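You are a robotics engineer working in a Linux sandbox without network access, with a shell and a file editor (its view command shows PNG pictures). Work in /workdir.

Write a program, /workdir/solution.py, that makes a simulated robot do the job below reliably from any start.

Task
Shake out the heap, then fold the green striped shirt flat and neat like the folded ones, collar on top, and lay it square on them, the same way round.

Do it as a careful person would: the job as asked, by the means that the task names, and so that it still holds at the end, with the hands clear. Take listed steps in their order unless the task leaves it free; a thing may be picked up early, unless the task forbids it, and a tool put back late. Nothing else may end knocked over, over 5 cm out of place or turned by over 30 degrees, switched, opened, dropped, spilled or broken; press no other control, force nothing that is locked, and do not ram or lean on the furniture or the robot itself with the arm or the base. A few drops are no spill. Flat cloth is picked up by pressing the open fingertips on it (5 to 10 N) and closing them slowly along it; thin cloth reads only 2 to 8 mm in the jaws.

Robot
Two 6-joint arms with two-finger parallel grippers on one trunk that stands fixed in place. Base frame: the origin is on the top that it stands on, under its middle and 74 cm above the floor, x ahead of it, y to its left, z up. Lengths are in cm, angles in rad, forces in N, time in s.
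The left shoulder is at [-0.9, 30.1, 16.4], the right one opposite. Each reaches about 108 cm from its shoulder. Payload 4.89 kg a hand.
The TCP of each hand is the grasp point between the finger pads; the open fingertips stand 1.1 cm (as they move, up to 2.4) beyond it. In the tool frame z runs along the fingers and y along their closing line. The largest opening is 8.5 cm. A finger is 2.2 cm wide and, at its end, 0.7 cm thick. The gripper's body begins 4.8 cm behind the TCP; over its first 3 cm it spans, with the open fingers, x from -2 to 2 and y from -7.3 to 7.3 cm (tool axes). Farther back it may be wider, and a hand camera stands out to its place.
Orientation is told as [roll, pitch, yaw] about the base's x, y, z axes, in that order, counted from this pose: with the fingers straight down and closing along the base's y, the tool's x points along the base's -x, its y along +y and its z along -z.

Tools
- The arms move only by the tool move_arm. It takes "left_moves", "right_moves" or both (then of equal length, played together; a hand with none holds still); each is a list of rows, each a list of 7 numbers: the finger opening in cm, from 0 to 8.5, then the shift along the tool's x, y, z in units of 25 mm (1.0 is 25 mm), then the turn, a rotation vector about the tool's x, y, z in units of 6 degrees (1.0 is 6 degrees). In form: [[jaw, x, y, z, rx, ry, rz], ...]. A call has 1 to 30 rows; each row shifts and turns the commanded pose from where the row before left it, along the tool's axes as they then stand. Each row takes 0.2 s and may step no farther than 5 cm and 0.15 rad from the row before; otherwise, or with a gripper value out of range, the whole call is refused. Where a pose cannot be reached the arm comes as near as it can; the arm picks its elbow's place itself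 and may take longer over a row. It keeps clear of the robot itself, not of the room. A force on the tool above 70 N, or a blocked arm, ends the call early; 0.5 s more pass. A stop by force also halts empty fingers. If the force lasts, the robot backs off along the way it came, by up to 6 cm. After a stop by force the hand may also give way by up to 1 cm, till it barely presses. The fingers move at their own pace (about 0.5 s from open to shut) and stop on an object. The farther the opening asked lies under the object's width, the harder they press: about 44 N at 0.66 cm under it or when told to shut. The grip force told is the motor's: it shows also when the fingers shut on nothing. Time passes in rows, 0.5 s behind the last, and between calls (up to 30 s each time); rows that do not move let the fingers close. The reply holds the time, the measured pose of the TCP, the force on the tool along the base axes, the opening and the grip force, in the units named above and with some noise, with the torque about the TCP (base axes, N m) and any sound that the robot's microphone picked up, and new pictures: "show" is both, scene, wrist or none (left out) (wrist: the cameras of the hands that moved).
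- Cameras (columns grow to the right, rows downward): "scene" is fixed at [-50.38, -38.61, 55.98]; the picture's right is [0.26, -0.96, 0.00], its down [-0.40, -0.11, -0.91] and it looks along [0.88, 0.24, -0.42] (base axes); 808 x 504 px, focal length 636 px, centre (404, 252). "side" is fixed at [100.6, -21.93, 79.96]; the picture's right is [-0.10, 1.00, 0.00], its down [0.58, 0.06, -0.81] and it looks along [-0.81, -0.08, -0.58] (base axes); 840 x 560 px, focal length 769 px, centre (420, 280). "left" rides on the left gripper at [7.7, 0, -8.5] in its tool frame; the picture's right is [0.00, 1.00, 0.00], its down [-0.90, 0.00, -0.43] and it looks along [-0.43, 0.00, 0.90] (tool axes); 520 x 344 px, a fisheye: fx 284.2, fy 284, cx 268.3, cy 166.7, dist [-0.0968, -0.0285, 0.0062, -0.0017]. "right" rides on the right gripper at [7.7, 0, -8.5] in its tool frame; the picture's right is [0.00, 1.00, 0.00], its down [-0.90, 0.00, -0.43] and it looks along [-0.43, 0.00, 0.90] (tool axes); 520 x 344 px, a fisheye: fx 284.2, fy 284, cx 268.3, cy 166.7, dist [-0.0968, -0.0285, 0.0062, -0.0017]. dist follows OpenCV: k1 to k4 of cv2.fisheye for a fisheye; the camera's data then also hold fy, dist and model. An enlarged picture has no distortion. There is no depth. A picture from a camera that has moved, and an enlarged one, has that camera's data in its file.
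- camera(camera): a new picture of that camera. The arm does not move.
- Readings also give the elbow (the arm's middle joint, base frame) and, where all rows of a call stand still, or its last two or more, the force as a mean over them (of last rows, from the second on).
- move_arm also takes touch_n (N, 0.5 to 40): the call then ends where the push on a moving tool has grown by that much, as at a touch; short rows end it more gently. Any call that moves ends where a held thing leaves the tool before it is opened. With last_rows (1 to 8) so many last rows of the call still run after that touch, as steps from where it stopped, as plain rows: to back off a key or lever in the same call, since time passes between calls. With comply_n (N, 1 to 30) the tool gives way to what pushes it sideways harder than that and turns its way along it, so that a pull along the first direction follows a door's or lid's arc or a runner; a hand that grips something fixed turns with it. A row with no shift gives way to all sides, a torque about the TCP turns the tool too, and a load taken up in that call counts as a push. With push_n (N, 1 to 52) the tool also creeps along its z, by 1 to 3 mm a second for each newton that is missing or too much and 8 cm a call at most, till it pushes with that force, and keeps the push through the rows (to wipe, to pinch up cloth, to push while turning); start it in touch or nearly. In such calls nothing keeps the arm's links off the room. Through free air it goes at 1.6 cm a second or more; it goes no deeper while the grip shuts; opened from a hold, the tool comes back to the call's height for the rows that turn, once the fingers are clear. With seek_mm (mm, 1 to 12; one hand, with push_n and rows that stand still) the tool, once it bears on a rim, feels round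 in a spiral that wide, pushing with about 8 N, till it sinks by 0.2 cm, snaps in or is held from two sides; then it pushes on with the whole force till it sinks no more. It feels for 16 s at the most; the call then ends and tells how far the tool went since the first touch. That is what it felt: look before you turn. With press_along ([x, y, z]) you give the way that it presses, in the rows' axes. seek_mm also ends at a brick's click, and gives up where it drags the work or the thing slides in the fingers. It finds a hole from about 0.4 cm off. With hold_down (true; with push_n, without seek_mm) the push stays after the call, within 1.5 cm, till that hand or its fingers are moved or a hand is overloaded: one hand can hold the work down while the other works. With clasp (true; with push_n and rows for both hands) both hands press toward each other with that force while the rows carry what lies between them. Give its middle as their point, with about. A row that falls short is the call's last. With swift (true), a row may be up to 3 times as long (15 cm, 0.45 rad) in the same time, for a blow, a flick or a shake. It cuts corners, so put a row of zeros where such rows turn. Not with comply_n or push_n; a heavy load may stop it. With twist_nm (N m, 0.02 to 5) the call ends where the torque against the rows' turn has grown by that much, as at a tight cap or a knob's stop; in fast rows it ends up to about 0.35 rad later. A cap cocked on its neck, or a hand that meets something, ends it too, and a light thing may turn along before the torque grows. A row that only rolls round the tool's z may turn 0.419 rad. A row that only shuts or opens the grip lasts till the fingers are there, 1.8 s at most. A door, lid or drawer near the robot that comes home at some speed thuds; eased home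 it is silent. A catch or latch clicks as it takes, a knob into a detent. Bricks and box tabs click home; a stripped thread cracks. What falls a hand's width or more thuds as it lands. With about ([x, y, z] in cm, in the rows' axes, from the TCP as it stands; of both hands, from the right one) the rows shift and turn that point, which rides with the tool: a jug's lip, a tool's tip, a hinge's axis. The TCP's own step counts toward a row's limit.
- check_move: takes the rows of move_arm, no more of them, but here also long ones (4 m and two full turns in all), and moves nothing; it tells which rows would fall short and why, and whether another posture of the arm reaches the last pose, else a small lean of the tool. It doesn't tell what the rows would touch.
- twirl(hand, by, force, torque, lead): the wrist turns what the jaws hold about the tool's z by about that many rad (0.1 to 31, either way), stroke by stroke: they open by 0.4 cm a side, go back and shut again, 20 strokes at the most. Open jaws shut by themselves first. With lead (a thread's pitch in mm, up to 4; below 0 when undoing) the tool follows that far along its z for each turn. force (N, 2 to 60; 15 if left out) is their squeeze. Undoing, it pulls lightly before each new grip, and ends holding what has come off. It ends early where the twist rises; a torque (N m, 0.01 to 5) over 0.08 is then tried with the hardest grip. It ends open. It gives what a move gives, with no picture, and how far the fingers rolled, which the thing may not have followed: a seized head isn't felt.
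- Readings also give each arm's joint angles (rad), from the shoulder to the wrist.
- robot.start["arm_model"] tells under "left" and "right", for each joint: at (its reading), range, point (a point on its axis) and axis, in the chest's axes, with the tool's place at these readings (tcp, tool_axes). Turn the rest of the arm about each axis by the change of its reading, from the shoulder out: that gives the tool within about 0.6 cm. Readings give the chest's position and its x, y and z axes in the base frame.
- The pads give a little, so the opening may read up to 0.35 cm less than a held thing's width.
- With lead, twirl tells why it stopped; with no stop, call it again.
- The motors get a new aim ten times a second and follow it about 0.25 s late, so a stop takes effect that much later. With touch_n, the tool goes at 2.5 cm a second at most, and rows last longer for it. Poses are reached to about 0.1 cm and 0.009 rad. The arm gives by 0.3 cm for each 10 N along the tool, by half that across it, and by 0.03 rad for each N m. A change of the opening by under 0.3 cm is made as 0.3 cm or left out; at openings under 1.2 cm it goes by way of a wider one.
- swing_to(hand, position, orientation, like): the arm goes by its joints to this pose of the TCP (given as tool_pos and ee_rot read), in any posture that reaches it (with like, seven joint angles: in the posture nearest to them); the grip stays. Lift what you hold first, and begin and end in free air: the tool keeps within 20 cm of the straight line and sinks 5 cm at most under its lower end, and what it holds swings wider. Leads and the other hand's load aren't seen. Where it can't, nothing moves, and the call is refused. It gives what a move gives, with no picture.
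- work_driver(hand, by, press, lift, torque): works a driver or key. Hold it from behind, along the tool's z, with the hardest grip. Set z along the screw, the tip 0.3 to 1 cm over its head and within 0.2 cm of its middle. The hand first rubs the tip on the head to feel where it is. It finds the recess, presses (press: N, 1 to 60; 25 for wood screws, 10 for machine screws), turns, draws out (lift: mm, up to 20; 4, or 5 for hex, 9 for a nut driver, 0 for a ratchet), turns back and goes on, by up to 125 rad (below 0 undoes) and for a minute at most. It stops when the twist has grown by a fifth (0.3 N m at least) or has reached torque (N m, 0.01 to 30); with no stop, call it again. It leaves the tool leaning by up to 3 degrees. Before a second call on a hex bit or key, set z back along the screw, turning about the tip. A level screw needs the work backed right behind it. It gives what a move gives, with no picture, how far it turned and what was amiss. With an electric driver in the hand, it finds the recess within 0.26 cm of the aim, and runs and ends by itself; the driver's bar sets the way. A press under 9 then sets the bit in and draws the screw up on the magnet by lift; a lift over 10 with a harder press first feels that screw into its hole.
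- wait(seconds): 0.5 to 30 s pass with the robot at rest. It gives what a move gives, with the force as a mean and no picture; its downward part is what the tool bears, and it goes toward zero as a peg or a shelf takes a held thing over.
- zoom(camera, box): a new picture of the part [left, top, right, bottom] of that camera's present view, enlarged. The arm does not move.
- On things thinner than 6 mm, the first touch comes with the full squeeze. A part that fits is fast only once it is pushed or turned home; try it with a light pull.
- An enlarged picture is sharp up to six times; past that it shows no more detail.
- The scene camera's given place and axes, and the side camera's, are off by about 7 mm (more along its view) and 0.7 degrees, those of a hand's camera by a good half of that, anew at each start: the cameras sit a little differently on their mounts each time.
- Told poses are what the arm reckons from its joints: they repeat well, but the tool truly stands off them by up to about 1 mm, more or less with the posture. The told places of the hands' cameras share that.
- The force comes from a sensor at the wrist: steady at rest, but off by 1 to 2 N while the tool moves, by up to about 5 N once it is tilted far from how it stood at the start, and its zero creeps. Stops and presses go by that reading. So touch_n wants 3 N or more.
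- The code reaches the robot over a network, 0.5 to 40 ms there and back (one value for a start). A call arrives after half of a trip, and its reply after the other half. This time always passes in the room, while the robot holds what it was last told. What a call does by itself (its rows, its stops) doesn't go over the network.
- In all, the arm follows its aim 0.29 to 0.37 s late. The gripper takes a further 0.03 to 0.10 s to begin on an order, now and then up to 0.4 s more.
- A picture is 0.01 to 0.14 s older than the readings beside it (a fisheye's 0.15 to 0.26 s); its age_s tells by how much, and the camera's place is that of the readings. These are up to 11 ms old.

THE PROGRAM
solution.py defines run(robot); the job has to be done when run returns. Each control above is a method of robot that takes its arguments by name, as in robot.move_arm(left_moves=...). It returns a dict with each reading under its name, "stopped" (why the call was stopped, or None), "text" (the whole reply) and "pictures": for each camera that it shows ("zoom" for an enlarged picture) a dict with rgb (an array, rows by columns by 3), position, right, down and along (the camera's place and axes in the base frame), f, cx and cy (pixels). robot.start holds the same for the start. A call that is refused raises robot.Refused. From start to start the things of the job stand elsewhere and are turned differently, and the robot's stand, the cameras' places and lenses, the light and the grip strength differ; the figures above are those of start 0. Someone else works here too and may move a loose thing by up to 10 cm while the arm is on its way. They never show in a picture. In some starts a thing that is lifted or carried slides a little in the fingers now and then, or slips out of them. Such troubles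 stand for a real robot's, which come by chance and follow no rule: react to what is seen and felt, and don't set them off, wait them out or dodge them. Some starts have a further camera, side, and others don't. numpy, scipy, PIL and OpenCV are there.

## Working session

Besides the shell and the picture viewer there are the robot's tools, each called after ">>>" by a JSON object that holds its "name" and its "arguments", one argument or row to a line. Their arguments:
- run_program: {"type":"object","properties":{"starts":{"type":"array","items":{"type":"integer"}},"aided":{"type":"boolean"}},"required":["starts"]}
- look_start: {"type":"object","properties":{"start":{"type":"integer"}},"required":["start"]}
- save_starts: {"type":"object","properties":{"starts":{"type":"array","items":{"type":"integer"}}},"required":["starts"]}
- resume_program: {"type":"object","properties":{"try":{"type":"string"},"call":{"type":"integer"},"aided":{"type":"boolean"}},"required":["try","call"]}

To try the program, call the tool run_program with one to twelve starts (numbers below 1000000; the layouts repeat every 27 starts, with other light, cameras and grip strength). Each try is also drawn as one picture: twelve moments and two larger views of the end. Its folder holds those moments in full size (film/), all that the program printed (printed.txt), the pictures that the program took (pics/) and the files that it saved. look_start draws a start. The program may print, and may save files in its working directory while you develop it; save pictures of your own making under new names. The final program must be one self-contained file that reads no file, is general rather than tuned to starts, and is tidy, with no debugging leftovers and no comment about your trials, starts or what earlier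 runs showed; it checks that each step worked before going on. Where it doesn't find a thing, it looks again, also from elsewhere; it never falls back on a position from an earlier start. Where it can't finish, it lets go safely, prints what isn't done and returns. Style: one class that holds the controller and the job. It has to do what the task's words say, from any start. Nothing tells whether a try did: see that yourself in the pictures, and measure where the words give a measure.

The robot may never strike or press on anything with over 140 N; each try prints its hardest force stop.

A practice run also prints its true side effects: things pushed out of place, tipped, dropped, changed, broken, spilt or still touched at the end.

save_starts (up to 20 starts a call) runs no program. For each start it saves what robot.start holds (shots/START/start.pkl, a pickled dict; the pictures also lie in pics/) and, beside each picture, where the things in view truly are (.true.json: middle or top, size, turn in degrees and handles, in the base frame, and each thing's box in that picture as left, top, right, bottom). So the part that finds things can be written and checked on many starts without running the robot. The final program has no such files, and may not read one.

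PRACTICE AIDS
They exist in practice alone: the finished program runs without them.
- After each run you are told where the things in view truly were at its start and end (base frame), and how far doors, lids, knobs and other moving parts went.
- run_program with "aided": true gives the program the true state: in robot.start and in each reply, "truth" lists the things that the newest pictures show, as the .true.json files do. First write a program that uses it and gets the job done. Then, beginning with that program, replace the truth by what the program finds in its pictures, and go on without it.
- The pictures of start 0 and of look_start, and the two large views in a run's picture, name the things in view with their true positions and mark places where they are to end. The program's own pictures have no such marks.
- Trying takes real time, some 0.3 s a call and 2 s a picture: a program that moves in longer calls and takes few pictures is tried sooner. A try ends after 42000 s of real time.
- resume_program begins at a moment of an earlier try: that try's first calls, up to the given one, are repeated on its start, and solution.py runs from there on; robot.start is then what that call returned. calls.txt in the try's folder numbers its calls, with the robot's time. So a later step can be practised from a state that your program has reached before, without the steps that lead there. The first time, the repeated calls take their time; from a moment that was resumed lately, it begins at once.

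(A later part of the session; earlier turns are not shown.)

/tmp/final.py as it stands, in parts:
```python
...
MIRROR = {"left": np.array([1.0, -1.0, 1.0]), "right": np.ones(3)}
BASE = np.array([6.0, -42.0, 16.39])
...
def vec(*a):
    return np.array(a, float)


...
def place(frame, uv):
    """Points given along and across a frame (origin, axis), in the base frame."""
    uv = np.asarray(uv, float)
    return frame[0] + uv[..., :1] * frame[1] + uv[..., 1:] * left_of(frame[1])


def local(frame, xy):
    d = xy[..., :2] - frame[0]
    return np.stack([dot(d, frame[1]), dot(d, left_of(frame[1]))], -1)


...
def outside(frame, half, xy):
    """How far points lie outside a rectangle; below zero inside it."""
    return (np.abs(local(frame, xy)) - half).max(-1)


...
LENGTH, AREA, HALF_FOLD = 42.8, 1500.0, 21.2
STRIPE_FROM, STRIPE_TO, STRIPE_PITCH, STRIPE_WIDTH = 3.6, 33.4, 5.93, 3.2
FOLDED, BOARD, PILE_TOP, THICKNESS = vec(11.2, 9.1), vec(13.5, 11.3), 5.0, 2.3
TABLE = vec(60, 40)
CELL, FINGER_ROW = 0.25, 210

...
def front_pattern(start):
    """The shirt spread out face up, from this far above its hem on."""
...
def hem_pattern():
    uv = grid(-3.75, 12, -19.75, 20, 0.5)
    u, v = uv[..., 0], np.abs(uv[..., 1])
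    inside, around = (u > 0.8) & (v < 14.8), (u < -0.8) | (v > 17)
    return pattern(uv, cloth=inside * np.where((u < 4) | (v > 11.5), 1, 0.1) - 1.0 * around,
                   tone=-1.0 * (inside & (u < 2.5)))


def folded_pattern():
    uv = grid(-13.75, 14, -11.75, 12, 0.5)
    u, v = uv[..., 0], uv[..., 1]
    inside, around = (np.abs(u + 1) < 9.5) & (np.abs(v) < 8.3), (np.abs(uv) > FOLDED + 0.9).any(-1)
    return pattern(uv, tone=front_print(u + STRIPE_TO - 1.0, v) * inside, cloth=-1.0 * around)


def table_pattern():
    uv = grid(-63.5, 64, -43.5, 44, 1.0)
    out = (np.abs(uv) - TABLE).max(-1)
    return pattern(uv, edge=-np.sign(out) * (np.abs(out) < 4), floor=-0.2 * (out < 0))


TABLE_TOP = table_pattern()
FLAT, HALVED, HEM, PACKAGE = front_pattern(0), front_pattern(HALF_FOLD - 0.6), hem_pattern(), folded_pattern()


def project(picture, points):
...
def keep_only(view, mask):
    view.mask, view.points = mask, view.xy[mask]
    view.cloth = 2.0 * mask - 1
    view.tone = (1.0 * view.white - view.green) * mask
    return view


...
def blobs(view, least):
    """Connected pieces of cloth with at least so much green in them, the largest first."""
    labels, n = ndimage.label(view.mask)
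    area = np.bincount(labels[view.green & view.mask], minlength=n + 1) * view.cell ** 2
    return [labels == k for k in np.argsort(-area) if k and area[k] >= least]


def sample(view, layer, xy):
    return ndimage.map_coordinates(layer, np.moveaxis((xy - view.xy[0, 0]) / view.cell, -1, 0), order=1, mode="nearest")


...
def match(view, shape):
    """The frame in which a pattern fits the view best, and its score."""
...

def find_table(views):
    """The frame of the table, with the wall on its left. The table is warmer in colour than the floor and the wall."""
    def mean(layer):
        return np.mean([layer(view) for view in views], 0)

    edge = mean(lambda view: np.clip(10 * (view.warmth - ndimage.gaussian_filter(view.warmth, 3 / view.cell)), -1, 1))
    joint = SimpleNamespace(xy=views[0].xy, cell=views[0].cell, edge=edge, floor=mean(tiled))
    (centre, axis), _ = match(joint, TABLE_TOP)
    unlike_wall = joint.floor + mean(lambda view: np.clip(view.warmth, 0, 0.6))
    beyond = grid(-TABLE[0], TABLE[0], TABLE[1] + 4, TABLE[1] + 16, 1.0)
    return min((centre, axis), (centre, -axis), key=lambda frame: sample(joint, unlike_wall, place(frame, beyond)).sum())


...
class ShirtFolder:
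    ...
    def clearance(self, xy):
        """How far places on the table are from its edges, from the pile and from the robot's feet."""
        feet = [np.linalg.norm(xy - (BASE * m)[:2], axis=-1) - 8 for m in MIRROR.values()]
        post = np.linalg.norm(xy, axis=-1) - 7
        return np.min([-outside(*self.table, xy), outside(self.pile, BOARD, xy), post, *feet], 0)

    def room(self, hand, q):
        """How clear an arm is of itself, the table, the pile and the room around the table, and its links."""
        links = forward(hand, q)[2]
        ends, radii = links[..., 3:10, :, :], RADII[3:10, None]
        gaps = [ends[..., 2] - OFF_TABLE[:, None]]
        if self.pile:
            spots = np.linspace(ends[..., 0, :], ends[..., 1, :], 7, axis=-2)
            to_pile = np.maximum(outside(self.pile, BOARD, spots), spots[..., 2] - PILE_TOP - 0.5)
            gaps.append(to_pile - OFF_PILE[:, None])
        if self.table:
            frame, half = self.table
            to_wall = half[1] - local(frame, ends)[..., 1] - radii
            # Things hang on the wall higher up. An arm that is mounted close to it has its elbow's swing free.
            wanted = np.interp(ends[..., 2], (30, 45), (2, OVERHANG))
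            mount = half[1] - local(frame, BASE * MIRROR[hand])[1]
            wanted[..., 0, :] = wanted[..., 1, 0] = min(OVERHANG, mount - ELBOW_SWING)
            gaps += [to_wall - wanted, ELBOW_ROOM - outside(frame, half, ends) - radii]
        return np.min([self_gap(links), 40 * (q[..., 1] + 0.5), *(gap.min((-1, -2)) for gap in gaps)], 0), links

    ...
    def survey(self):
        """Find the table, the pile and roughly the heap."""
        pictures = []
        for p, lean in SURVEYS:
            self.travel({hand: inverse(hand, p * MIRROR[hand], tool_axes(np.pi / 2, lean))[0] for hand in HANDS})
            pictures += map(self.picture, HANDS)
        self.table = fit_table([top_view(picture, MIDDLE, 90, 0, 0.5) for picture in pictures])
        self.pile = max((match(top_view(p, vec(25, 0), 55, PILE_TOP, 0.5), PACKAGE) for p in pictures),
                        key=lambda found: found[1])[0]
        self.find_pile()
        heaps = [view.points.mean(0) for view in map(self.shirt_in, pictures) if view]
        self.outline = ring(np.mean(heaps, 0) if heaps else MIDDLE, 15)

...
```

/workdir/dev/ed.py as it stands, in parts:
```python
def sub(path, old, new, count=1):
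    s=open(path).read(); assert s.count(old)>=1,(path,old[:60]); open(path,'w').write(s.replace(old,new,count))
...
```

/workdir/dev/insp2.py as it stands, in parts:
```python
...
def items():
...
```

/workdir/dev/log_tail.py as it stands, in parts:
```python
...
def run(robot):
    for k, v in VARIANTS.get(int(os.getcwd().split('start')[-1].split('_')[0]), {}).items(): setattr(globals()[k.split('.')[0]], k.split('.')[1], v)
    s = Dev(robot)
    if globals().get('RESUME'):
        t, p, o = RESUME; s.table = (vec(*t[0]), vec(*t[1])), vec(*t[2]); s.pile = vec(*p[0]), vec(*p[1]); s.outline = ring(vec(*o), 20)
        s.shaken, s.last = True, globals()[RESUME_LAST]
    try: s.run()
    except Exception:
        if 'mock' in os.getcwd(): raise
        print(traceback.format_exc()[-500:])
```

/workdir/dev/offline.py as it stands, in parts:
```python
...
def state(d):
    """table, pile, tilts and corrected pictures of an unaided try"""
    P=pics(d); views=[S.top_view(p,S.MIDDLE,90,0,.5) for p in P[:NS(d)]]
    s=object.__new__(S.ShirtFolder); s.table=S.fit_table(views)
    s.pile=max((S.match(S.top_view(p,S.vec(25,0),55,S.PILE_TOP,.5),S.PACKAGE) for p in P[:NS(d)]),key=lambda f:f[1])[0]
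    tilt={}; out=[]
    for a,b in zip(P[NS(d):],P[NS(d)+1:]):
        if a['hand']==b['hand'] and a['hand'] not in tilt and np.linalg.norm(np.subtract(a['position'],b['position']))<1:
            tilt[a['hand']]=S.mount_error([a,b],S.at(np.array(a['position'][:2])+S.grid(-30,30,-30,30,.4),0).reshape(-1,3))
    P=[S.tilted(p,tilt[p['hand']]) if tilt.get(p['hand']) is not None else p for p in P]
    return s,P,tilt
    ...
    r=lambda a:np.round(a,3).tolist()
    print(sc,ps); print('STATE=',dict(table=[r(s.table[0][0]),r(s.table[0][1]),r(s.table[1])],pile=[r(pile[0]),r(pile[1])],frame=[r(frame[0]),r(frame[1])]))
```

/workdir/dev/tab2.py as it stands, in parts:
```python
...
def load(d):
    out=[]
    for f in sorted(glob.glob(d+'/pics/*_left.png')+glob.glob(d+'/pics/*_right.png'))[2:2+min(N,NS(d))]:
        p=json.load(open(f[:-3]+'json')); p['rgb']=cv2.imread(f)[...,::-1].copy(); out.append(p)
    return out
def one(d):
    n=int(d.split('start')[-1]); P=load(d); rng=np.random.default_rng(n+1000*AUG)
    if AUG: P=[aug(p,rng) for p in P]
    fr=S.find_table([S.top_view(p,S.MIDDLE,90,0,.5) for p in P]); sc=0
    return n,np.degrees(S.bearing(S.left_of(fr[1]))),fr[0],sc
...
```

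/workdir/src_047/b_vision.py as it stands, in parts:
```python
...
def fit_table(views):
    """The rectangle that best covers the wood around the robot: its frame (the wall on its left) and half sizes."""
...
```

```bash
cd /workdir; cat dev/sim.py
```

```text
import sys,os,pickle,json,time,traceback; sys.path.insert(0,'/workdir/dev')
from kin import audit
exec(''.join(open(f'/workdir/src/{n}.py').read() for n in ('a_geometry','b_vision','c_tracks','d_job'))+(open(os.environ['TAIL']).read() if 'TAIL' in os.environ else ''))
LAY=json.load(open('/workdir/dev/layouts.json'))
vv,uu=np.mgrid[:344,:520]; x,y=(uu-268.3)/284.2,(vv-166.7)/284.; rd=np.hypot(x,y)+1e-9; th=rd.copy(); K=[-0.0968,-0.0285,0.0062,-0.0017]
for _ in range(30): th=np.clip(th+rd-th*np.polyval([*K[::-1],1],th**2),0,1.3)
RAY=np.stack([np.sin(th)*x/rd,np.sin(th)*y/rd,np.cos(th)],-1)
GREEN,WHITE=(50,140,80),(225,225,220)
def body(u,v):
    v=np.abs(v); top=np.where(v<5,41+.35*v,42.8-.38*(v-5))
    return (u>0)&(u<top)&((v<16.1)|(u>26)&(v<25-.55*np.abs(u-31)))
class Sim:
    class Refused(Exception): pass
    def __init__(s,n):
        s.start=pickle.load(open(f'/workdir/shots/{n%27}/start.pkl','rb')); s.st=dict(s.start); s.n=0; L=LAY[str(n%27)]; s.rng=np.random.default_rng(n)
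        s.table=((np.array(L['table'][0]),np.array(L['table'][1])),np.array(L['table'][2])); s.pile=tuple(map(np.array,L['seen_pile']))
        C=np.array(L['heap']['own_corners'])[:,:2]; s.kind='heap'; s.fr=(C[2:].mean(0),unit(C[2]-C[3])); s.face=1 if (n//27)%2 else -1; s.tucked=set(); s.grip={}; s.log=[]; s.trail=[]; s.worst=(9,)
        s.seed=n; s.shapes=[]; s.wall=np.array(L['wall'])
    def reply(s,**k): return {**s.st,'stopped':None,'text':'',**k}
    def tip(s,h):
        R=Rotation.from_euler('xyz',s.st[h+'_ee_rot']).as_matrix()@TOOL_DOWN; return np.array(s.st[h+'_tool_pos'])+2.4*R[:,2],R
    def move_arm(s,left_moves=None,right_moves=None,swift=False,push_n=0,**kw):
        s.n+=1; T={}; n=len(left_moves or right_moves); assert 0<n<=30; rel=False
        for h,rows in zip(HANDS,(left_moves,right_moves)):
            p=np.array(s.st[h+'_tool_pos'],float);R=s.tip(h)[1];P=[];Q=[]
            for r in rows or [[0,0,0,0,0,0,0]]*n:
                r=np.array(r,float);k=3 if swift else 1
                assert np.linalg.norm(r[1:4])*2.5<=5*k and np.linalg.norm(r[4:])*np.radians(6)<=.15*k and 0<=r[0]<=8.5,r
                p=p+R@r[1:4]*2.5;R=R@Rotation.from_rotvec(r[4:]*np.radians(6)).as_matrix();P.append(p);Q.append(R)
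            T[h]=(np.array(P),np.array(Q))
            if rows:
                if h in s.grip and r[0]>0: rel=True; s.grip[h]=(s.grip[h],s.tip(h)[0][:2])
                s.st[h+'_tool_pos']=p.tolist(); s.st[h+'_ee_rot']=Rotation.from_matrix(R@TOOL_DOWN).as_euler('xyz').tolist(); s.st[h+'_joint angles']=np.insert(inverse(h,p,R)[0],2,0).tolist()
                s.st[h+'_width']=float(r[0]) or .7; s.st[h+'_contact_force']=[0,0,push_n]
                if r[0]==0 and h not in s.grip: s.grip[h]=local(s.fr,s.tip(h)[0])*(1,s.face); s.trail=[]
        s.trail+=list(np.mean([(T[h][0]+2.4*T[h][1][:,:,2]) for h in s.grip],0)) if s.grip and not rel else []
        if rel: s.release()
        g=audit(*T['left'],*T['right']); k=min(g,key=lambda k:g[k].min()); s.worst=min(s.worst,(round(float(g[k].min()),1),s.n,str(k)))
        for h in HANDS:
            L=forward(h,inverse(h,*T[h])[0])[2][:,3:8]; P=np.linspace(L[...,0,:],L[...,1,:],12,axis=-2); r=vec(6,4.3,4,4,4)[:,None]
            low=(P[...,2]-r).min(); pl=(np.maximum(outside(s.pile,BOARD,P),P[...,2]-PILE_TOP)-r).min()
            s.low=min(getattr(s,'low',(99,)),(round(float(low),1),s.n)); s.pl=min(getattr(s,'pl',(99,)),(round(float(pl),1),s.n))
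        s.st['time_s']+=.2*n+.5
        return s.reply()
    def release(s):
        G,E=map(np.array,zip(*s.grip.values())); s.grip={}
        if len(G)==1: s.log.append(f'drag {(E[0]-place(s.fr,G[0]*(1,s.face))).round()}'); s.fr=(s.fr[0]+E[0]-place(s.fr,G[0]*(1,s.face)),s.fr[1]); return
        d=unit(s.trail[-1][:2]-s.trail[-5][:2]); b=unit(E[0]-E[1]); a=left_of(b)*np.sign(left_of(b)@d)
        if s.kind=='heap': s.face=s.face*np.sign(left_of(a)@b)*np.sign(G[0,0]-G[1,0]); s.fr=(E.mean(0)-25*a,a); s.kind='half'; s.len=28
        elif s.kind in('half','flat') and G[:,0].min()>15 and np.abs(G[:,1]).min()>14: s.face=np.sign(G[0,1]-G[1,1])*np.sign(left_of(a)@b); s.fr=(E.mean(0)-32*a,a); s.kind='half'; s.len=34
        elif G[:,0].max()<5: s.face=np.sign(G[0,1]-G[1,1])*np.sign(left_of(-a)@b); s.fr=(E.mean(0)+a*G[0,0],-a); s.kind='flat'; s.tucked=set()
        elif s.kind=='flat': s.face=np.sign(G[0,1]-G[1,1])*np.sign(left_of(-a)@b); s.fr=(E.mean(0)+a*(G[0,0]+1.2),-a); s.kind='halved'
        else:
            ax=b*np.sign(G[0,0]-G[1,0]); sd=np.sign(G[0,1]); s.face=sd*np.sign(left_of(ax)@a); s.fr=(E.mean(0)-G[:,0].mean()*ax-6.5*a,ax); s.kind='pack'; s.tucked={1,-1}
            s.log.append(f'pack {local(s.pile,place(s.fr,(31.6,0))).round(1)} face {s.face:.0f} side {sd:.0f}'); return
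        s.log.append(f"{s.kind}{'+' if s.face>0 else '-'} {place(s.fr,({'flat':21,'halved':31.6}.get(s.kind,13),0)).round().astype(int)} {np.degrees(bearing(s.fr[1])):.0f}"); s.shapes.append((s.kind,s.fr))
    def draw(s,hit):
        xy=hit(0); img=np.where((outside(*s.table,xy)<0)[...,None],(170,105,60),(190,150,108)).astype(np.uint8)
        img[((xy-s.table[0][0])@s.wall>s.table[1].min())]=(215,215,210)
        def put(m,u,v,face=1): img[m]=GREEN; img[m&(front_print(u,v)>0)&(face>0)]=WHITE
        img[outside(s.pile,BOARD,hit(1))<0]=(190,150,90)
        u,v=np.moveaxis(local(s.pile,hit(5)),-1,0); u=u+32.4; put(body(u,v)&(u>21.2)&(np.abs(v)<9),u,v)
        u,v=np.moveaxis(local(s.fr,hit(7.5 if s.kind=='pack' else .5)),-1,0)
        if s.kind=='heap': put((np.hypot(u/10.3,v/7.5)<1)&(np.abs(u)+.9*np.abs(v)<10.3),u*.7+v+20,v*.7-u)
        else:
            m=body(u,v)
            for t in s.tucked: m&=t*v<9.3
            put(m&{'half':(u<getattr(s,'len',28))&(np.abs(v)<19),'halved':u>20.4,'pack':u>20.2,'flat':True}[s.kind],u,v,s.face)
        return img
    def camera(s,camera):
        if camera not in HANDS: return s.reply()
        p,R=s.tip(camera); p=p-2.4*R[:,2]; e=p+R@CAMERA; A=np.array([R@a for a in ([0,1,0],unit(vec(-.9,0,-.43)),unit(vec(-.43,0,.9)))]); s.err=np.random.default_rng(s.seed+len(camera)).normal(0,.008,2); d=RAY@Rotation.from_rotvec(s.err@A[:2]).apply(A); dz=np.minimum(d[...,2:],-.02)
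        img=cv2.GaussianBlur(s.draw(lambda z:e[:2]+d[...,:2]*(z-e[2])/dz),(0,0),.8); s.st['time_s']+=.05
        return s.reply(pictures={camera:dict(rgb=img,position=e,right=A[0],down=A[1],along=A[2],f=284.2,fy=284.,cx=268.3,cy=166.7,dist=K,model='fisheye')})
    def wait(s,seconds): return s.reply()
    def zoom(s,camera,box): return s.reply(pictures={'zoom':s.start['pictures']['scene']})
def one(n):
    m=Sim(n); t0=time.time(); d=f'/tmp/mock_start{n}'; os.makedirs(d,exist_ok=True); os.chdir(d); os.system('rm -f log.txt')
    try: run(m)
    except Exception: m.log.append(traceback.format_exc()[-int(os.environ.get('TB',70)):])
    xy=grid(-30,90,-75,75,.75)[::-1,::-1]; im=m.draw(lambda z:xy)[...,::-1].copy(); P=lambda q:np.stack([(75-q[...,1])/.75,(90-q[...,0])/.75],-1).astype(np.int32)
    for c in ((6,42),(6,-42),(0,0)): cv2.circle(im,tuple(map(int,P(vec(*c)))),10,(60,60,60),-1)
    for k,fr in m.shapes: cv2.polylines(im,[P(place(fr,[(0,-16),(0,16),(26,16),(29,24),(29,-24),(26,-16)] if k=='half' else [(20.4*(k=='halved'),-16),(20.4*(k=='halved'),16),(26,16),(31,25),(43,5),(43,-5),(31,-25),(26,-16)]))],True,{'half':(255,0,0),'flat':(0,0,255),'halved':(0,255,255)}[k],1)
    cv2.putText(im,str(n),(3,14),0,.5,(0,0,0),1)
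    return f"{n} t={m.st['time_s']:.0f} cpu={time.time()-t0:.0f} {m.worst if m.worst[0]<-.3 else ''} low{m.low} pile{m.pl} "+' | '.join(m.log),im
if __name__=='__main__':
    import multiprocessing as mp; cv2.setNumThreads(1); ims=[]
    for t,im in mp.Pool(2,maxtasksperchild=1).imap(one,[int(n) for n in sys.argv[1:]]): print(t,flush=True); ims.append(im)
    ims+=[0*ims[0]]*(-len(ims)%9); cv2.imwrite('/workdir/dev/m1.jpg',np.vstack([np.hstack(ims[i:i+9]) for i in range(0,len(ims),9)]))
```

```bash
cd /workdir; cat > /tmp/e.py <<'EOF'
exec(open('dev/ed.py').read())
s=open(D).read()
s=s.replace("outside(*self.table, ","outside(self.table, TABLE, ")
s=s.replace('''            frame, half = self.table
            to_wall = half[1] - local(frame, ends)[..., 1] - radii
''','''            to_wall = TABLE[1] - local(self.table, ends)[..., 1] - radii
''').replace("mount = half[1] - local(frame, BASE * MIRROR[hand])[1]","mount = TABLE[1] - local(self.table, BASE * MIRROR[hand])[1]").replace("ELBOW_ROOM - outside(frame, half, ends) - radii","ELBOW_ROOM - outside(self.table, TABLE, ends) - radii")
s=s.replace('''        frame, half = self.table
        return sorted(place(frame, half * [(0, 0)''','''        return sorted(place(self.table, TABLE * [(0, 0)''').replace("fit_table(","find_table(")
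s=s.replace('''            pieces = blobs(keep_only(view, view.mask & (pile > 1.5) & (outside(self.table, TABLE, view.xy) < 12)), 50)
''','''            pieces = blobs(keep_only(view, view.mask & (pile > 1.5) & (outside(self.table, TABLE, view.xy) < 12)), 50)
''')
open(D,'w').write(s)
sub(B,'''    return min((centre, axis), (centre, -axis), key=lambda frame: sample(joint, unlike_wall, place(frame, beyond)).sum())
''','''    frames = (centre, axis), (centre, -axis)
    return min(frames, key=lambda frame: sample(joint, unlike_wall, place(frame, beyond)).sum())
''')
s=open(B).read().replace("joint.floor","merged.floor").replace("joint = ","merged = ").replace("match(joint","match(merged").replace("sample(joint","sample(merged"); open(B,'w').write(s)
sub(B,"TABLE = vec(60, 40)\n","")
sub(B,"FOLDED, BOARD, PILE_TOP, THICKNESS = vec(11.2, 9.1), vec(13.5, 11.3), 5.0, 2.3\n","PILE_TOP, THICKNESS = 5.0, 2.3\n# Half the length and width of a folded shirt, of the board under the pile and of the table.\nFOLDED, BOARD, TABLE = vec(11.2, 9.1), vec(13.5, 11.3), vec(60, 40)\n")
sub(B,'''TABLE_TOP = table_pattern()
FLAT, HALVED, HEM, PACKAGE = front_pattern(0), front_pattern(HALF_FOLD - 0.6), hem_pattern(), folded_pattern()
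''','''FLAT, HALVED, HEM, PACKAGE = front_pattern(0), front_pattern(HALF_FOLD - 0.6), hem_pattern(), folded_pattern()
TABLE_TOP = table_pattern()
''')
s=open('dev/offline.py').read().replace("S.fit_table","S.find_table").replace("table=[r(s.table[0][0]),r(s.table[0][1]),r(s.table[1])]","table=[r(s.table[0]),r(s.table[1])]"); open('dev/offline.py','w').write(s)
s=open(T).read().replace("s.table = (vec(*t[0]), vec(*t[1])), vec(*t[2])","s.table = vec(*t[0]), vec(*t[1])"); open(T,'w').write(s)
# the mock gets the table as it is measured now
import json,glob,sys,numpy as np
L=json.load(open('dev/layouts.json'))
ref={0:(135,15,14),1:(-135,7,-6),2:(0,34,-6),3:(-135,13.5,-6),4:(-135,14,-6),5:(180,6,6),6:(180,10,10),7:(135,22,14),8:(-135,13,-5),9:(-135,6.5,-5.5),10:(-135,21,-13),11:(180,10,10),12:(180,6,6),13:(0,33.5,-6),14:(-135,14,-5.5),15:(-135,21,-20.5),16:(-135,17,-16.5),17:(0,33.5,-6),18:(-135,-8,8),19:(180,6,6),20:(-135,-8,8),21:(180,6,6),22:(-135,13.5,-6),23:(180,10,10),24:(180,6,6),25:(-135,14,-6),26:(180,10,10)}
for k,(a,x,y) in ref.items():
    w=np.array([np.cos(np.radians(a)),np.sin(np.radians(a))]); L[str(k)]['table']=[[x,y],[w[1],-w[0]],[60,40]]; L[str(k)]['wall']=w.tolist()
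json.dump(L,open('dev/layouts.json','w'))
EOF
cp dev/layouts.json dev/layouts_old.json; python /tmp/e.py; OUT=/tmp/final.py bash dev/build.sh; awk 'length>120' /tmp/final.py; grep -n "half\b" src/d_job.py; bash dev/build.sh
(bash dev/mockall.sh $(seq 0 26) > /tmp/mock.txt 2>&1 &) ; sleep 570; cat /tmp/mock.txt | cut -c1-260
```

```text
356:        for half, cell in ((70, 0.5), (36, CELL)):
357:            view = top_view(picture, centre, half, 0.5, cell)
0 t=158 cpu=30  low(9.7, 22) pile(4.8, 46) drag [ 9. -0.] | half- [ 20 -13] -45 | flat+ [38 41] -150 | halved+ [50 41] 135 | pack [0.7 0.5] face 1 side 1
1 t=149 cpu=23  low(9.7, 14) pile(9.0, 41) half+ [ 29 -25] -120 | flat+ [ 35 -13] 150 | halved+ [ 41 -10] -165 | pack [ 0.4 -0.5] face 1 side -1
2 t=165 cpu=25  low(9.8, 44) pile(5.2, 25) drag [15. 12.] | half+ [38  8] -15 | flat+ [35 14] 75 | halved+ [38 11] -45 | pack [0.6 0.5] face 1 side 1
3 t=139 cpu=21  low(8.7, 30) pile(5.2, 18) half+ [ 29 -13] -135 | flat+ [ 32 -10] -135 | halved+ [ 35 -13] -135 | pack [0.6 0.5] face 1 side 1
4 t=134 cpu=19  low(9.8, 37) pile(5.0, 10) half+ [ 32 -16] -135 | flat+ [ 35 -13] -135 | halved+ [ 41 -13] -105 | pack [0.7 0.5] face 1 side 1
5 t=161 cpu=44  low(8.9, 26) pile(5.2, 17) half+ [ 20 -19] -135 | flat+ [ 29 -25] -90 | halved+ [ 26 -13] 45 | pack [0.7 0.4] face 1 side 1
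6 t=146 cpu=24  low(8.7, 22) pile(5.2, 17) half+ [26 -7] -105 | flat+ [ 29 -13] 105 | halved+ [29 -7] 120 | pack [ 0.7 -0.5] face 1 side -1
7 t=157 cpu=14  low(8.5, 14) pile(4.8, 40) half+ [44 41] 165 | flat+ [53 38] 150 | halved+ [53 38] 105 | pack [0.7 0.5] face 1 side 1
8 t=144 cpu=22  low(8.7, 31) pile(5.2, 19) half+ [ 29 -16] -120 | flat+ [ 32 -10] -135 | halved+ [ 35 -13] -135 | pack [0.7 0.4] face 1 side 1
9 t=148 cpu=25  low(9.8, 38) pile(5.2, 18) half+ [32 -7] -135 | flat+ [ 35 -13] 150 | halved+ [ 41 -10] -135 | pack [0.7 0.5] face 1 side 1
10 t=156 cpu=18  low(9.8, 37) pile(5.4, 30) half+ [ 38 -22] -150 | flat+ [ 41 -28] -120 | halved+ [ 44 -18] -105 | pack [0.8 0.5] face 1 side 1
11 t=137 cpu=21  low(8.7, 21) pile(5.2, 17) half+ [29 -4] 180 | flat+ [ 29 -11] 105 | halved+ [32 -7] 165 | pack [0.7 0.5] face 1 side 1
12 t=160 cpu=28  low(9.1, 37) pile(5.2, 25) drag [6. 6.] | half+ [ 29 -13] -180 | flat+ [ 29 -16] -90 | halved+ [ 29 -10] 165 | pack [0.7 0.5] face 1 side 1
13 t=179 cpu=25  low(9.1, 40) pile(5.1, 46) drag [12.  9.] | half+ [38  8] -15 | flat+ [41 17] 90 | halved+ [35 11] -165 | pack [0.6 0.5] face 1 side 1
14 t=140 cpu=20  low(9.7, 13) pile(5.2, 14) half+ [ 35 -19] -135 | flat+ [ 41 -19] -150 | halved+ [ 44 -22] -105 | pack [0.6 0.5] face 1 side 1
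15 t=153 cpu=20  low(9.8, 38) pile(5.7, 23) half+ [ 41 -28] -165 | flat+ [ 47 -31] -120 | halved+ [ 50 -28] -90 | pack [0.7 0.5] face 1 side 1
16 t=147 cpu=18  low(8.0, 14) pile(3.2, 14) half+ [ 38 -22] -135 | flat+ [ 47 -31] -120 | halved+ [ 44 -22] -105 | pack [0.6 0.5] face 1 side 1
17 t=197 cpu=28  low(8.9, 26) pile(5.4, 41) drag [24. 18.] | half- [35 11] 150 | half+ [35 15] -30 | flat+ [41 20] 75 | halved+ [41 11] -45 | pack [0.7 0.5] face 1 side 1
18 t=187 cpu=27  low(8.7, 47) pile(9.0, 60) drag [6. 9.] | half- [32 -7] -45 | half+ [32 -7] 150 | flat+ [29 -4] 120 | halved+ [ 26 -10] -165 | pack [ 1.  -0.5] face 1 side -1
19 t=166 cpu=22  low(8.7, 39) pile(4.9, 17) drag [15.  6.] | half+ [ 29 -13] -180 | flat+ [ 29 -19] -90 | halved+ [ 29 -16] -165 | pack [0.7 0.5] face 1 side 1
20 t=168 cpu=27  low(8.7, 40) pile(6.9, 52) half- [32 -7] -45 | half+ [32 -7] 150 | flat+ [29 -4] 120 | halved+ [ 26 -10] -165 | pack [0.7 0.5] face 1 side 1
21 t=159 cpu=24  low(8.7, 32) pile(5.0, 23) half+ [ 26 -13] -180 | flat+ [ 29 -18] -90 | halved+ [ 29 -16] 165 | pack [ 0.8 -0.5] face 1 side -1
22 t=145 cpu=19  low(9.8, 37) pile(5.2, 18) half+ [ 32 -16] -135 | flat+ [ 35 -13] -135 | halved+ [ 41 -25] -105 | pack [0.7 0.5] face 1 side 1
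23 t=146 cpu=21  low(9.8, 38) pile(5.9, 23) half+ [ 32 -10] 180 | flat+ [ 32 -21] -90 | halved+ [ 29 -16] -45 | pack [0.7 0.5] face 1 side 1
24 t=161 cpu=33  low(8.7, 31) pile(6.4, 21) drag [9. 3.] | half+ [ 23 -16] 150 | flat+ [ 26 -13] 105 | halved+ [ 29 -13] 165 | pack [0.7 0.5] face 1 side 1
25 t=148 cpu=20  low(8.5, 13) pile(5.2, 17) half+ [ 32 -16] -135 | flat+ [ 41 -19] -150 | halved+ [ 44 -22] -105 | pack [0.7 0.5] face 1 side 1
26 t=157 cpu=19  low(9.8, 39) pile(5.1, 13) half+ [29 -7] -165 | flat+ [ 26 -13] -90 | halved+ [ 29 -13] -60 | pack [0.7 0.5] face 1 side 1
0: drag 0.0 L [0 0]|shake 3.8 L [15 0] R [15 0]|spread 5.4 L [0 0] R [-15 0]|halve 2.2 R [0 0] L [15 0]|drape 1.2 R [15 0] L [0 0]|patting [-9. 7.] 0.0|patting [6. 7.] 0.0|patting [6. -7.] 0.0|patting [-9. -7.] 0.0|
1: shake 2.6 L [15 0] R [0 0]|spread 0.7 R [0 0] L [0 0]|halve 0.9 R [0 0] L [0 0]|drape 5.3 R [15 0] L [-15 0]|patting [-8. 7.] 0.0|patting [6. 7.] 0.0|patting [6. -7.] 4.0|
2: drag 0.0 R [0 0]|shake 2.8 L [-15 0] R [-15 0]|spread 2.0 L [15 0] R [0 0]|halve 1.1 L [-15 0] R [0 0]|drape 2.0 L [15 0] R [0 0]|patting [-8. 7.] 0.0|patting [6. 7.] 0.0|patting [6. -7.] 0.1|patting [-2. -7.] 0.5|
3: shake 1.1 L [15 0] R [0 0]|spread 1.4 R [0 0] L [0 0]|halve 1.6 R [0 0] L [0 0]|drape 2.9 L [15 0] R [0 0]|patting [-8. 7.] 0.5|patting [6. 7.] 0.0|patting [6. -7.] 2.4|patting [-2. -7.] 4.1|
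4: shake 1.2 L [15 0] R [0 0]|spread 1.6 R [0 0] L [0 0]|halve 0.4 R [0 0] L [0 0]|drape 2.5 L [15 0] R [0 0]|patting [-8. 7.] 0.1|patting [6. 7.] 0.0|patting [6. -7.] 3.9|patting [-5. -7.] 4.3|
5: shake 5.7 L [15 0] R sw-45 [11 11]|spread 3.0 R [0 0] L [0 0]|halve 5.8 L [15 0] R [30 0]|drape 4.7 R [-15 0] L [-15 0]|patting [-9. 7.] 0.0|patting [6. 7.] 0.0|patting [1. -7.] 4.4|patting [-8. -7.] 0.0|
6: shake 2.7 L [15 0] R [0 0]|spread 2.7 R [0 0] L [0 0]|halve 2.3 L [0 0] R [0 0]|drape 4.5 R [15 0] L [0 0]|patting [-8. 7.] 0.0|patting [6. 7.] 0.0|patting [6. -7.] 0.0|patting [-8. -7.] 0.0|
7: shake 4.0 L [15 0] R [15 0]|spread 1.8 R [0 0] L [0 0]|halve 1.5 R [0 0] L [0 0]|drape 1.0 R [15 0] L [0 0]|patting [-9. 7.] 0.0|patting [6. 7.] 0.0|patting [6. -7.] 0.0|patting [-9. -7.] 0.0|
8: shake 2.3 R [15 0] L [0 0]|spread 1.4 R [0 0] L [0 0]|halve 1.5 R [0 0] L [0 0]|drape 2.8 L [15 0] R [0 0]|patting [-8. 7.] 0.2|patting [6. 7.] 0.0|patting [6. -7.] 2.7|patting [-5. -7.] 6.4|
9: shake 1.0 R [15 0] L [0 0]|spread 0.8 R [0 0] L [0 0]|halve 0.5 R [0 0] L [0 0]|drape 5.4 L sw-20 [14 5] R [0 0]|patting [-9. 7.] 0.2|patting [6. 7.] 0.0|patting [6. -7.] 3.9|
10: shake 1.0 L [15 0] R [0 0]|spread 1.7 R [0 0] L [0 0]|halve 0.4 R [0 0] L [0 0]|drape 1.0 L [15 0] R [0 0]|patting [-8. 7.] 0.0|patting [6. 7.] 0.0|patting [6. -7.] 0.0|patting [-8. -7.] 0.0|
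11: shake 1.9 L [0 0] R [-15 0]|spread 1.3 R [0 0] L [0 0]|halve 2.9 R [-15 0] L [0 0]|drape 3.3 R [15 0] L [0 0]|patting [-9. 7.] 0.0|patting [6. 7.] 0.1|patting [6. -7.] 0.1|patting [-8. -7.] 0.0|
12: drag 0.0 L [0 0]|shake 2.6 L [15 0] R [0 0]|spread 2.0 R [0 0] L [0 0]|halve 2.1 R [0 0] L [0 0]|drape 2.5 R [15 0] L [0 0]|patting [-8. 7.] 0.0|patting [6. 7.] 0.0|patting [2. -7.] 0.3|patting [-8. -7.] 0.0|
13: drag 0.0 R [0 0]|shake 2.7 L [-15 0] R [-15 0]|spread 2.0 L [15 0] R [0 0]|halve 1.2 R [0 0] L [0 0]|drape 1.9 L [15 0] R [0 0]|patting [-8. 7.] 0.0|patting [6. 7.] 0.0|patting [6. -7.] 0.0|patting [-2. -7.] 0.2|
14: shake 1.5 L [15 0] R [0 0]|spread 1.2 R [0 0] L [0 0]|halve 0.4 R [0 0] L [0 0]|drape 1.7 L [15 0] R [0 0]|patting [-9. 7.] 0.0|patting [6. 7.] 0.0|patting [6. -7.] 0.6|patting [-9. -7.] 0.3|
15: shake 1.0 L [15 0] R [0 0]|spread 1.4 R [0 0] L [0 0]|halve 0.4 R [0 0] L [0 0]|drape 1.0 L [15 0] R [0 0]|patting [-8. 7.] 0.0|patting [6. 7.] 0.0|patting [6. -7.] 0.0|patting [-8. -7.] 0.0|
16: shake 2.1 L [15 0] R [0 0]|spread 1.2 R [0 0] L [0 0]|halve 0.3 R [0 0] L [0 0]|drape 1.1 L [15 0] R [0 0]|patting [-8. 7.] 0.0|patting [6. 7.] 0.0|patting [6. -7.] 0.1|patting [-8. -7.] 0.1|
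17: drag 0.0 R [0 0]|shake 3.8 L [-15 0] R [-15 0]|shake 3.1 L [15 0] R [30 0]|spread 3.5 L [15 0] R sw-30 [0 0]|halve 1.3 L [-15 0] R [0 0]|drape 2.4 L [15 0] R [0 0]|patting [-8. 7.] 0.0|patting [6. 7.] 0.0|patting [6. -7.] 0.0|patting [-9. -7.] 4.2|
18: drag 0.0 L [0 0]|shake 1.9 L [0 0] R [-15 0]|shake 1.0 R [-15 0] L [0 0]|spread 0.7 R [0 0] L [0 0]|halve 3.0 R [-15 0] L [0 0]|drape 9.5 R [15 0] L [0 0]|patting [-5. 7.] 4.2|patting [6. 7.] 0.4|patting [6. -7.] 0.3|patting [-8. -7.] 4.1|
19: drag 0.6 L [0 0]|shake 2.5 L [15 0] R [0 0]|spread 2.5 R [0 0] L [0 0]|halve 3.6 R [0 0] L [0 0]|drape 4.7 R [30 0] L [0 0]|patting [-9. 7.] 0.0|patting [6. 7.] 0.0|patting [6. -7.] 0.5|patting [-8. -7.] 0.0|
20: shake 3.7 L sw-45 [0 0] R [-15 0]|shake 1.0 R [-15 0] L [0 0]|spread 0.7 R [0 0] L [0 0]|halve 3.0 R [-15 0] L [0 0]|drape 8.9 R [30 0] L [0 0]|patting [-5. 7.] 4.1|patting [6. 7.] 0.4|patting [6. -7.] 0.3|patting [-9. -7.] 4.3|
21: shake 2.5 L [15 0] R [0 0]|spread 2.7 R [0 0] L [0 0]|halve 3.3 R [0 0] L [0 0]|drape 4.6 R [15 0] L [0 0]|patting [-9. 7.] 0.0|patting [6. 7.] 0.0|patting [6. -7.] 0.1|patting [-8. -7.] 0.0|
22: shake 1.4 L [15 0] R [0 0]|spread 1.6 R [0 0] L [0 0]|halve 0.9 R [0 0] L [0 0]|drape 1.9 L [15 0] R [0 0]|patting [-9. 7.] 0.0|patting [6. 7.] 0.0|patting [6. -7.] 0.9|patting [-9. -7.] 4.0|
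23: shake 2.3 L [15 0] R [0 0]|spread 1.6 R [0 0] L [0 0]|halve 4.0 R [0 0] L [0 0]|drape 3.0 L [15 0] R [0 0]|patting [-9. 7.] 0.0|patting [6. 7.] 0.0|patting [6. -7.] 0.2|patting [-8. -7.] 0.0|
24: drag 0.0 L [0 0]|shake 2.1 L [15 0] R [0 0]|spread 4.5 R [-30 0] L [0 0]|halve 2.4 R [-15 0] L [0 0]|drape 2.7 R [15 0] L [0 0]|patting [-8. 7.] 0.0|patting [6. 7.] 0.0|patting [4. -7.] 0.5|patting [-8. -7.] 0.0|
25: shake 1.9 R [15 0] L [0 0]|spread 1.3 R [0 0] L [0 0]|halve 0.4 R [0 0] L [0 0]|drape 1.3 L [15 0] R [0 0]|patting [-8. 7.] 0.0|patting [6. 7.] 0.0|patting [6. -7.] 0.2|patting [-9. -7.] 2.5|
26: shake 2.6 L [15 0] R [0 0]|spread 4.2 R [0 0] L [0 0]|halve 3.2 R [0 0] L [0 0]|drape 1.4 L [15 0] R [0 0]|patting [-9. 7.] 0.0|patting [6. 7.] 0.0|patting [6. -7.] 0.2|patting [-9. -7.] 0.0|
```

```bash
cd /workdir; diff <(cat src/a_geometry.py src/b_vision.py src/c_tracks.py src/d_job.py) solution.py && echo built; python dev/seq.py /tmp/f.jpg 041_start218 041_start227 041_start223 2>&1 | tail -5; python -c "
import cv2; print(cv2.imread('/tmp/f.jpg').shape)"
```

```text
built
041_start218 {'right': array([-19.,   5.]), 'left': array([-4., 10.])}
041_start227 {'left': array([-11.,   3.])}
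041_start223 {'left': array([-7., -5.])}
(2250, 1750, 3)
```

View /tmp/f.jpg

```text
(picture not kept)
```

>>> {"name": "run_program", "arguments": {
  "starts": [229,230,231,232,233,234,235,236,237,238,239,240]
}}

```text
start 229: the program ran to its end; ended at 246 s after 84 calls; force stops 0; side effects: none; picture: runs/048_start229/film.png
truly, at the start (base frame, cm): green striped shirt middle [20.8, 19.4, 3.2], its own corners (two of the hem, then the upper outer ends) [[12.9, 17.9, 0.1], [20.1, 19.6, 0.1], [27.0, 10.2, 0.1], [14.3, 26.3, 0.1]], the middle of its top edge [29.4, 18.2, 0.5], 20% lying open; folded striped shirt middle [22.0, -19.0, 3.9], turned -95.0 degrees
truly, at the end (base frame, cm): green striped shirt middle [21.3, -18.2, 6.4], its own corners (two of the hem, then the upper outer ends) [[30.9, -17.9, 5.4], [30.6, -18.7, 5.1], [23.7, -19.2, 5.1], [21.9, -21.0, 7.7]], the middle of its top edge [32.2, -20.4, 5.7], 25% lying open; folded striped shirt middle [22.0, -19.0, 3.9], turned -95.0 degrees; folded striped shirt middle [21.4, -19.5, 1.8], turned -98.0 degrees; shirt board middle [22.2, -19.5, 2.3], turned -97.0 degrees
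The shirt lies folded on the pile.

start 230: the program ran to its end; ended at 222 s after 74 calls; force stops 0; side effects: none; picture: runs/048_start230/film.png
truly, at the start (base frame, cm): green striped shirt middle [41.6, -13.4, 3.2], its own corners (two of the hem, then the upper outer ends) [[48.9, -10.2, 0.1], [42.4, -13.5, 0.1], [33.5, -5.8, 0.1], [49.5, -18.7, 0.1]], the middle of its top edge [33.0, -14.2, 0.5], 21% lying open
truly, at the end (base frame, cm): green striped shirt middle [17.1, 14.3, 6.3], its own corners (two of the hem, then the upper outer ends) [[10.5, 4.9, 5.1], [10.7, 8.6, 5.1], [15.9, 12.7, 5.2], [15.4, 14.8, 7.1]], the middle of its top edge [6.6, 9.4, 5.5], 28% lying open; folded striped shirt middle [17.3, 14.3, 3.9], turned 117.0 degrees; folded striped shirt middle [17.5, 15.1, 1.8], turned 115.0 degrees; shirt board middle [16.9, 14.7, 2.3], turned 116.0 degrees
The shirt lies folded on the pile.

start 231: the program ran to its end; ended at 205 s after 69 calls; force stops 0; side effects: none; picture: runs/048_start231/film.png
truly, at the start (base frame, cm): green striped shirt middle [58.0, -27.9, 3.2], its own corners (two of the hem, then the upper outer ends) [[64.6, -23.5, 0.1], [58.7, -27.8, 0.1], [48.7, -21.8, 0.1], [66.6, -31.8, 0.1]], the middle of its top edge [49.6, -30.2, 0.5], 20% lying open; folded striped shirt middle [25.0, 5.3, 3.9], turned 130.0 degrees; folded striped shirt middle [25.1, 6.2, 1.8], turned 127.0 degrees; shirt board middle [24.6, 5.6, 2.3], turned 129.0 degrees
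truly, at the end (base frame, cm): green striped shirt middle [25.0, 4.7, 6.5], its own corners (two of the hem, then the upper outer ends) [[21.8, -6.0, 5.1], [18.5, -1.9, 5.1], [21.9, 4.8, 5.0], [25.7, 3.6, 7.0]], the middle of its top edge [16.1, -1.6, 5.8], 27% lying open; folded striped shirt middle [25.0, 5.3, 3.9], turned 130.0 degrees; folded striped shirt middle [25.1, 6.2, 1.8], turned 127.0 degrees; shirt board middle [24.6, 5.6, 2.3], turned 129.0 degrees
The shirt lies folded on the pile.

start 232: the program ran to its end; ended at 212 s after 70 calls; force stops 0; side effects: none; picture: runs/048_start232/film.png
truly, at the start (base frame, cm): green striped shirt middle [51.1, -28.1, 3.2], its own corners (two of the hem, then the upper outer ends) [[57.2, -22.9, 0.1], [51.8, -27.9, 0.1], [41.2, -23.1, 0.1], [60.1, -30.9, 0.1]], the middle of its top edge [43.0, -31.3, 0.5], 21% lying open; folded striped shirt middle [21.6, 8.5, 3.9], turned 135.0 degrees; folded striped shirt middle [21.5, 9.4, 1.8], turned 132.0 degrees; shirt board middle [21.1, 8.8, 2.3], turned 134.0 degrees
truly, at the end (base frame, cm): green striped shirt middle [22.2, 8.5, 6.3], its own corners (two of the hem, then the upper outer ends) [[18.9, -2.6, 5.1], [17.3, 1.1, 5.8], [19.9, 8.7, 5.7], [18.3, 8.7, 7.2]], the middle of its top edge [13.4, 1.1, 5.2], 26% lying open; folded striped shirt middle [21.6, 8.5, 3.9], turned 135.0 degrees
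The shirt lies folded on the pile.

start 233: the program ran to its end; ended at 276 s after 94 calls; force stops 0; side effects: none; picture: runs/048_start233/film.png
truly, at the start (base frame, cm): green striped shirt middle [11.7, 16.4, 3.2], its own corners (two of the hem, then the upper outer ends) [[3.8, 14.9, 0.1], [11.0, 16.6, 0.1], [17.8, 7.1, 0.1], [5.2, 23.3, 0.1]], the middle of its top edge [20.3, 15.2, 0.5], 20% lying open; folded striped shirt middle [24.3, -19.7, 3.9], turned -111.0 degrees; folded striped shirt middle [23.5, -20.1, 1.8], turned -114.0 degrees; shirt board middle [24.2, -20.3, 2.3], turned -112.0 degrees
truly, at the end (base frame, cm): green striped shirt middle [24.1, -19.9, 6.2], its own corners (two of the hem, then the upper outer ends) [[34.9, -20.0, 6.0], [31.9, -26.3, 5.1], [26.4, -20.7, 5.1], [23.8, -20.3, 5.8]], the middle of its top edge [34.9, -23.1, 5.4], 29% lying open; folded striped shirt middle [24.3, -19.7, 3.9], turned -111.0 degrees; folded striped shirt middle [23.5, -20.1, 1.8], turned -114.0 degrees; shirt board middle [24.2, -20.2, 2.3], turned -112.0 degrees
The shirt lies folded on the pile.

start 234: the program ran to its end; ended at 207 s after 70 calls; force stops 0; side effects: none; picture: runs/048_start234/film.png
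truly, at the start (base frame, cm): green striped shirt middle [20.8, -1.2, 3.2], its own corners (two of the hem, then the upper outer ends) [[27.6, 3.0, 0.1], [21.6, -1.2, 0.1], [11.7, 5.1, 0.1], [29.4, -5.3, 0.1]], the middle of its top edge [12.4, -3.3, 0.5], 21% lying open
truly, at the end (base frame, cm): green striped shirt middle [-9.7, 24.8, 6.2], its own corners (two of the hem, then the upper outer ends) [[-9.9, 13.6, 5.1], [-10.7, 18.1, 5.6], [-11.0, 24.4, 5.4], [-12.8, 23.8, 6.3]], the middle of its top edge [-15.4, 14.0, 5.6], 29% lying open; folded striped shirt middle [-10.4, 24.0, 3.9], turned 156.0 degrees; folded striped shirt middle [-10.7, 24.7, 1.8], turned 153.0 degrees; shirt board middle [-11.0, 24.0, 2.3], turned 154.0 degrees
The shirt lies folded on the pile.

start 235: the program ran to its end; ended at 249 s after 82 calls; force stops 0; side effects: none; picture: runs/048_start235/film.png
truly, at the start (base frame, cm): green striped shirt middle [16.8, -23.9, 3.2], its own corners (two of the hem, then the upper outer ends) [[24.7, -24.4, 0.1], [17.4, -24.3, 0.1], [13.1, -13.4, 0.1], [21.3, -32.2, 0.1]], the middle of its top edge [8.7, -20.6, 0.5], 21% lying open; folded striped shirt middle [22.4, 17.8, 3.9], turned 66.0 degrees; folded striped shirt middle [23.2, 18.1, 1.8], turned 63.0 degrees; shirt board middle [22.5, 18.3, 2.3], turned 65.0 degrees
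truly, at the end (base frame, cm): green striped shirt middle [22.6, 17.9, 6.2], its own corners (two of the hem, then the upper outer ends) [[13.1, 19.9, 5.1], [14.8, 23.7, 5.1], [19.6, 20.3, 5.1], [22.3, 18.8, 6.8]], the middle of its top edge [11.6, 21.7, 6.0], 29% lying open; folded striped shirt middle [22.4, 17.8, 3.9], turned 66.0 degrees
The shirt lies folded on the pile.

start 236: the program ran to its end; ended at 258 s after 83 calls; force stops 0; side effects: none; picture: runs/048_start236/film.png
truly, at the start (base frame, cm): green striped shirt middle [26.6, -2.2, 3.2], its own corners (two of the hem, then the upper outer ends) [[31.2, 4.3, 0.1], [27.2, -1.9, 0.1], [15.7, 0.1, 0.1], [36.0, -2.7, 0.1]], the middle of its top edge [19.6, -7.4, 0.5], 21% lying open
truly, at the end (base frame, cm): green striped shirt middle [-8.5, 24.4, 6.2], its own corners (two of the hem, then the upper outer ends) [[-7.9, 12.4, 5.1], [-11.0, 17.8, 5.1], [-9.4, 26.3, 5.7], [-11.3, 20.8, 6.3]], the middle of its top edge [-14.4, 13.9, 5.7], 29% lying open; folded striped shirt middle [-9.3, 23.5, 3.9], turned 157.0 degrees; folded striped shirt middle [-9.6, 24.2, 1.8], turned 154.0 degrees; shirt board middle [-9.9, 23.5, 2.3], turned 156.0 degrees
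The shirt lies folded on the pile.

start 237: the program ran to its end; ended at 228 s after 73 calls; force stops 0; side effects: none; picture: runs/048_start237/film.png
truly, at the start (base frame, cm): green striped shirt middle [28.1, -24.4, 3.2], its own corners (two of the hem, then the upper outer ends) [[36.0, -23.3, 0.1], [28.8, -24.7, 0.1], [22.3, -15.0, 0.1], [34.3, -31.6, 0.1]], the middle of its top edge [19.5, -23.0, 0.5], 20% lying open; folded striped shirt middle [22.2, 17.6, 3.9], turned 66.0 degrees; folded striped shirt middle [23.0, 18.0, 1.8], turned 64.0 degrees; shirt board middle [22.3, 18.2, 2.3], turned 65.0 degrees
truly, at the end (base frame, cm): green striped shirt middle [22.1, 17.0, 6.4], its own corners (two of the hem, then the upper outer ends) [[11.4, 16.5, 5.1], [13.9, 19.5, 5.1], [20.2, 19.4, 5.0], [23.0, 18.9, 7.3]], the middle of its top edge [11.7, 21.9, 5.2], 27% lying open; folded striped shirt middle [22.2, 17.6, 3.9], turned 66.0 degrees
The shirt lies folded on the pile.

start 238: the program ran to its end; ended at 194 s after 68 calls; force stops 0; side effects: none; picture: runs/048_start238/film.png
truly, at the start (base frame, cm): green striped shirt middle [50.3, -15.9, 3.2], its own corners (two of the hem, then the upper outer ends) [[54.8, -9.3, 0.1], [50.9, -15.5, 0.1], [39.4, -13.7, 0.1], [59.7, -16.2, 0.1]], the middle of its top edge [43.3, -21.1, 0.5], 21% lying open; red keeper rod middle [53.5, -38.3, -15.3], turned 135.0 degrees
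truly, at the end (base frame, cm): green striped shirt middle [18.4, 16.9, 6.3], its own corners (two of the hem, then the upper outer ends) [[13.8, 8.0, 5.1], [14.0, 10.2, 5.1], [16.9, 16.7, 5.5], [14.1, 17.4, 7.2]], the middle of its top edge [11.1, 8.3, 5.3], 27% lying open; folded striped shirt middle [17.9, 16.9, 3.9], turned 142.0 degrees; folded striped shirt middle [17.8, 17.7, 1.8], turned 139.0 degrees; shirt board middle [17.4, 17.0, 2.3], turned 140.0 degrees
The shirt lies folded on the pile.

start 239: the program ran to its end; ended at 217 s after 70 calls; force stops 0; side effects: none; picture: runs/048_start239/film.png
truly, at the start (base frame, cm): green striped shirt middle [30.7, -12.3, 3.2], its own corners (two of the hem, then the upper outer ends) [[38.4, -10.2, 0.1], [31.4, -12.5, 0.1], [23.9, -3.5, 0.1], [37.6, -18.7, 0.1]], the middle of its top edge [22.0, -11.7, 0.5], 21% lying open; folded striped shirt middle [29.5, 23.5, 3.9], turned 93.0 degrees; folded striped shirt middle [30.0, 24.2, 1.8], turned 90.0 degrees
truly, at the end (base frame, cm): green striped shirt middle [29.1, 23.8, 6.3], its own corners (two of the hem, then the upper outer ends) [[19.5, 20.1, 5.1], [20.4, 23.9, 5.1], [27.2, 23.4, 5.3], [27.5, 25.5, 6.7]], the middle of its top edge [18.2, 23.3, 5.2], 27% lying open; folded striped shirt middle [29.5, 23.5, 3.9], turned 93.0 degrees
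The shirt lies folded on the pile.

start 240: the program ran to its end; ended at 247 s after 77 calls; force stops 0; side effects: none; picture: runs/048_start240/film.png
truly, at the start (base frame, cm): green striped shirt middle [24.9, -23.6, 3.2], its own corners (two of the hem, then the upper outer ends) [[32.8, -24.5, 0.1], [25.4, -24.0, 0.1], [21.8, -12.9, 0.1], [28.9, -32.1, 0.1]], the middle of its top edge [17.0, -19.8, 0.5], 21% lying open
truly, at the end (base frame, cm): green striped shirt middle [22.4, 20.7, 6.2], its own corners (two of the hem, then the upper outer ends) [[14.1, 15.8, 5.1], [14.7, 18.8, 5.4], [19.6, 19.9, 5.2], [20.8, 23.4, 6.7]], the middle of its top edge [11.6, 16.7, 5.0], 28% lying open; folded striped shirt middle [22.4, 20.6, 3.9], turned 108.0 degrees; folded striped shirt middle [22.7, 21.3, 1.8], turned 106.0 degrees; shirt board middle [22.0, 21.0, 2.3], turned 107.0 degrees
The shirt lies folded on the pile.
```

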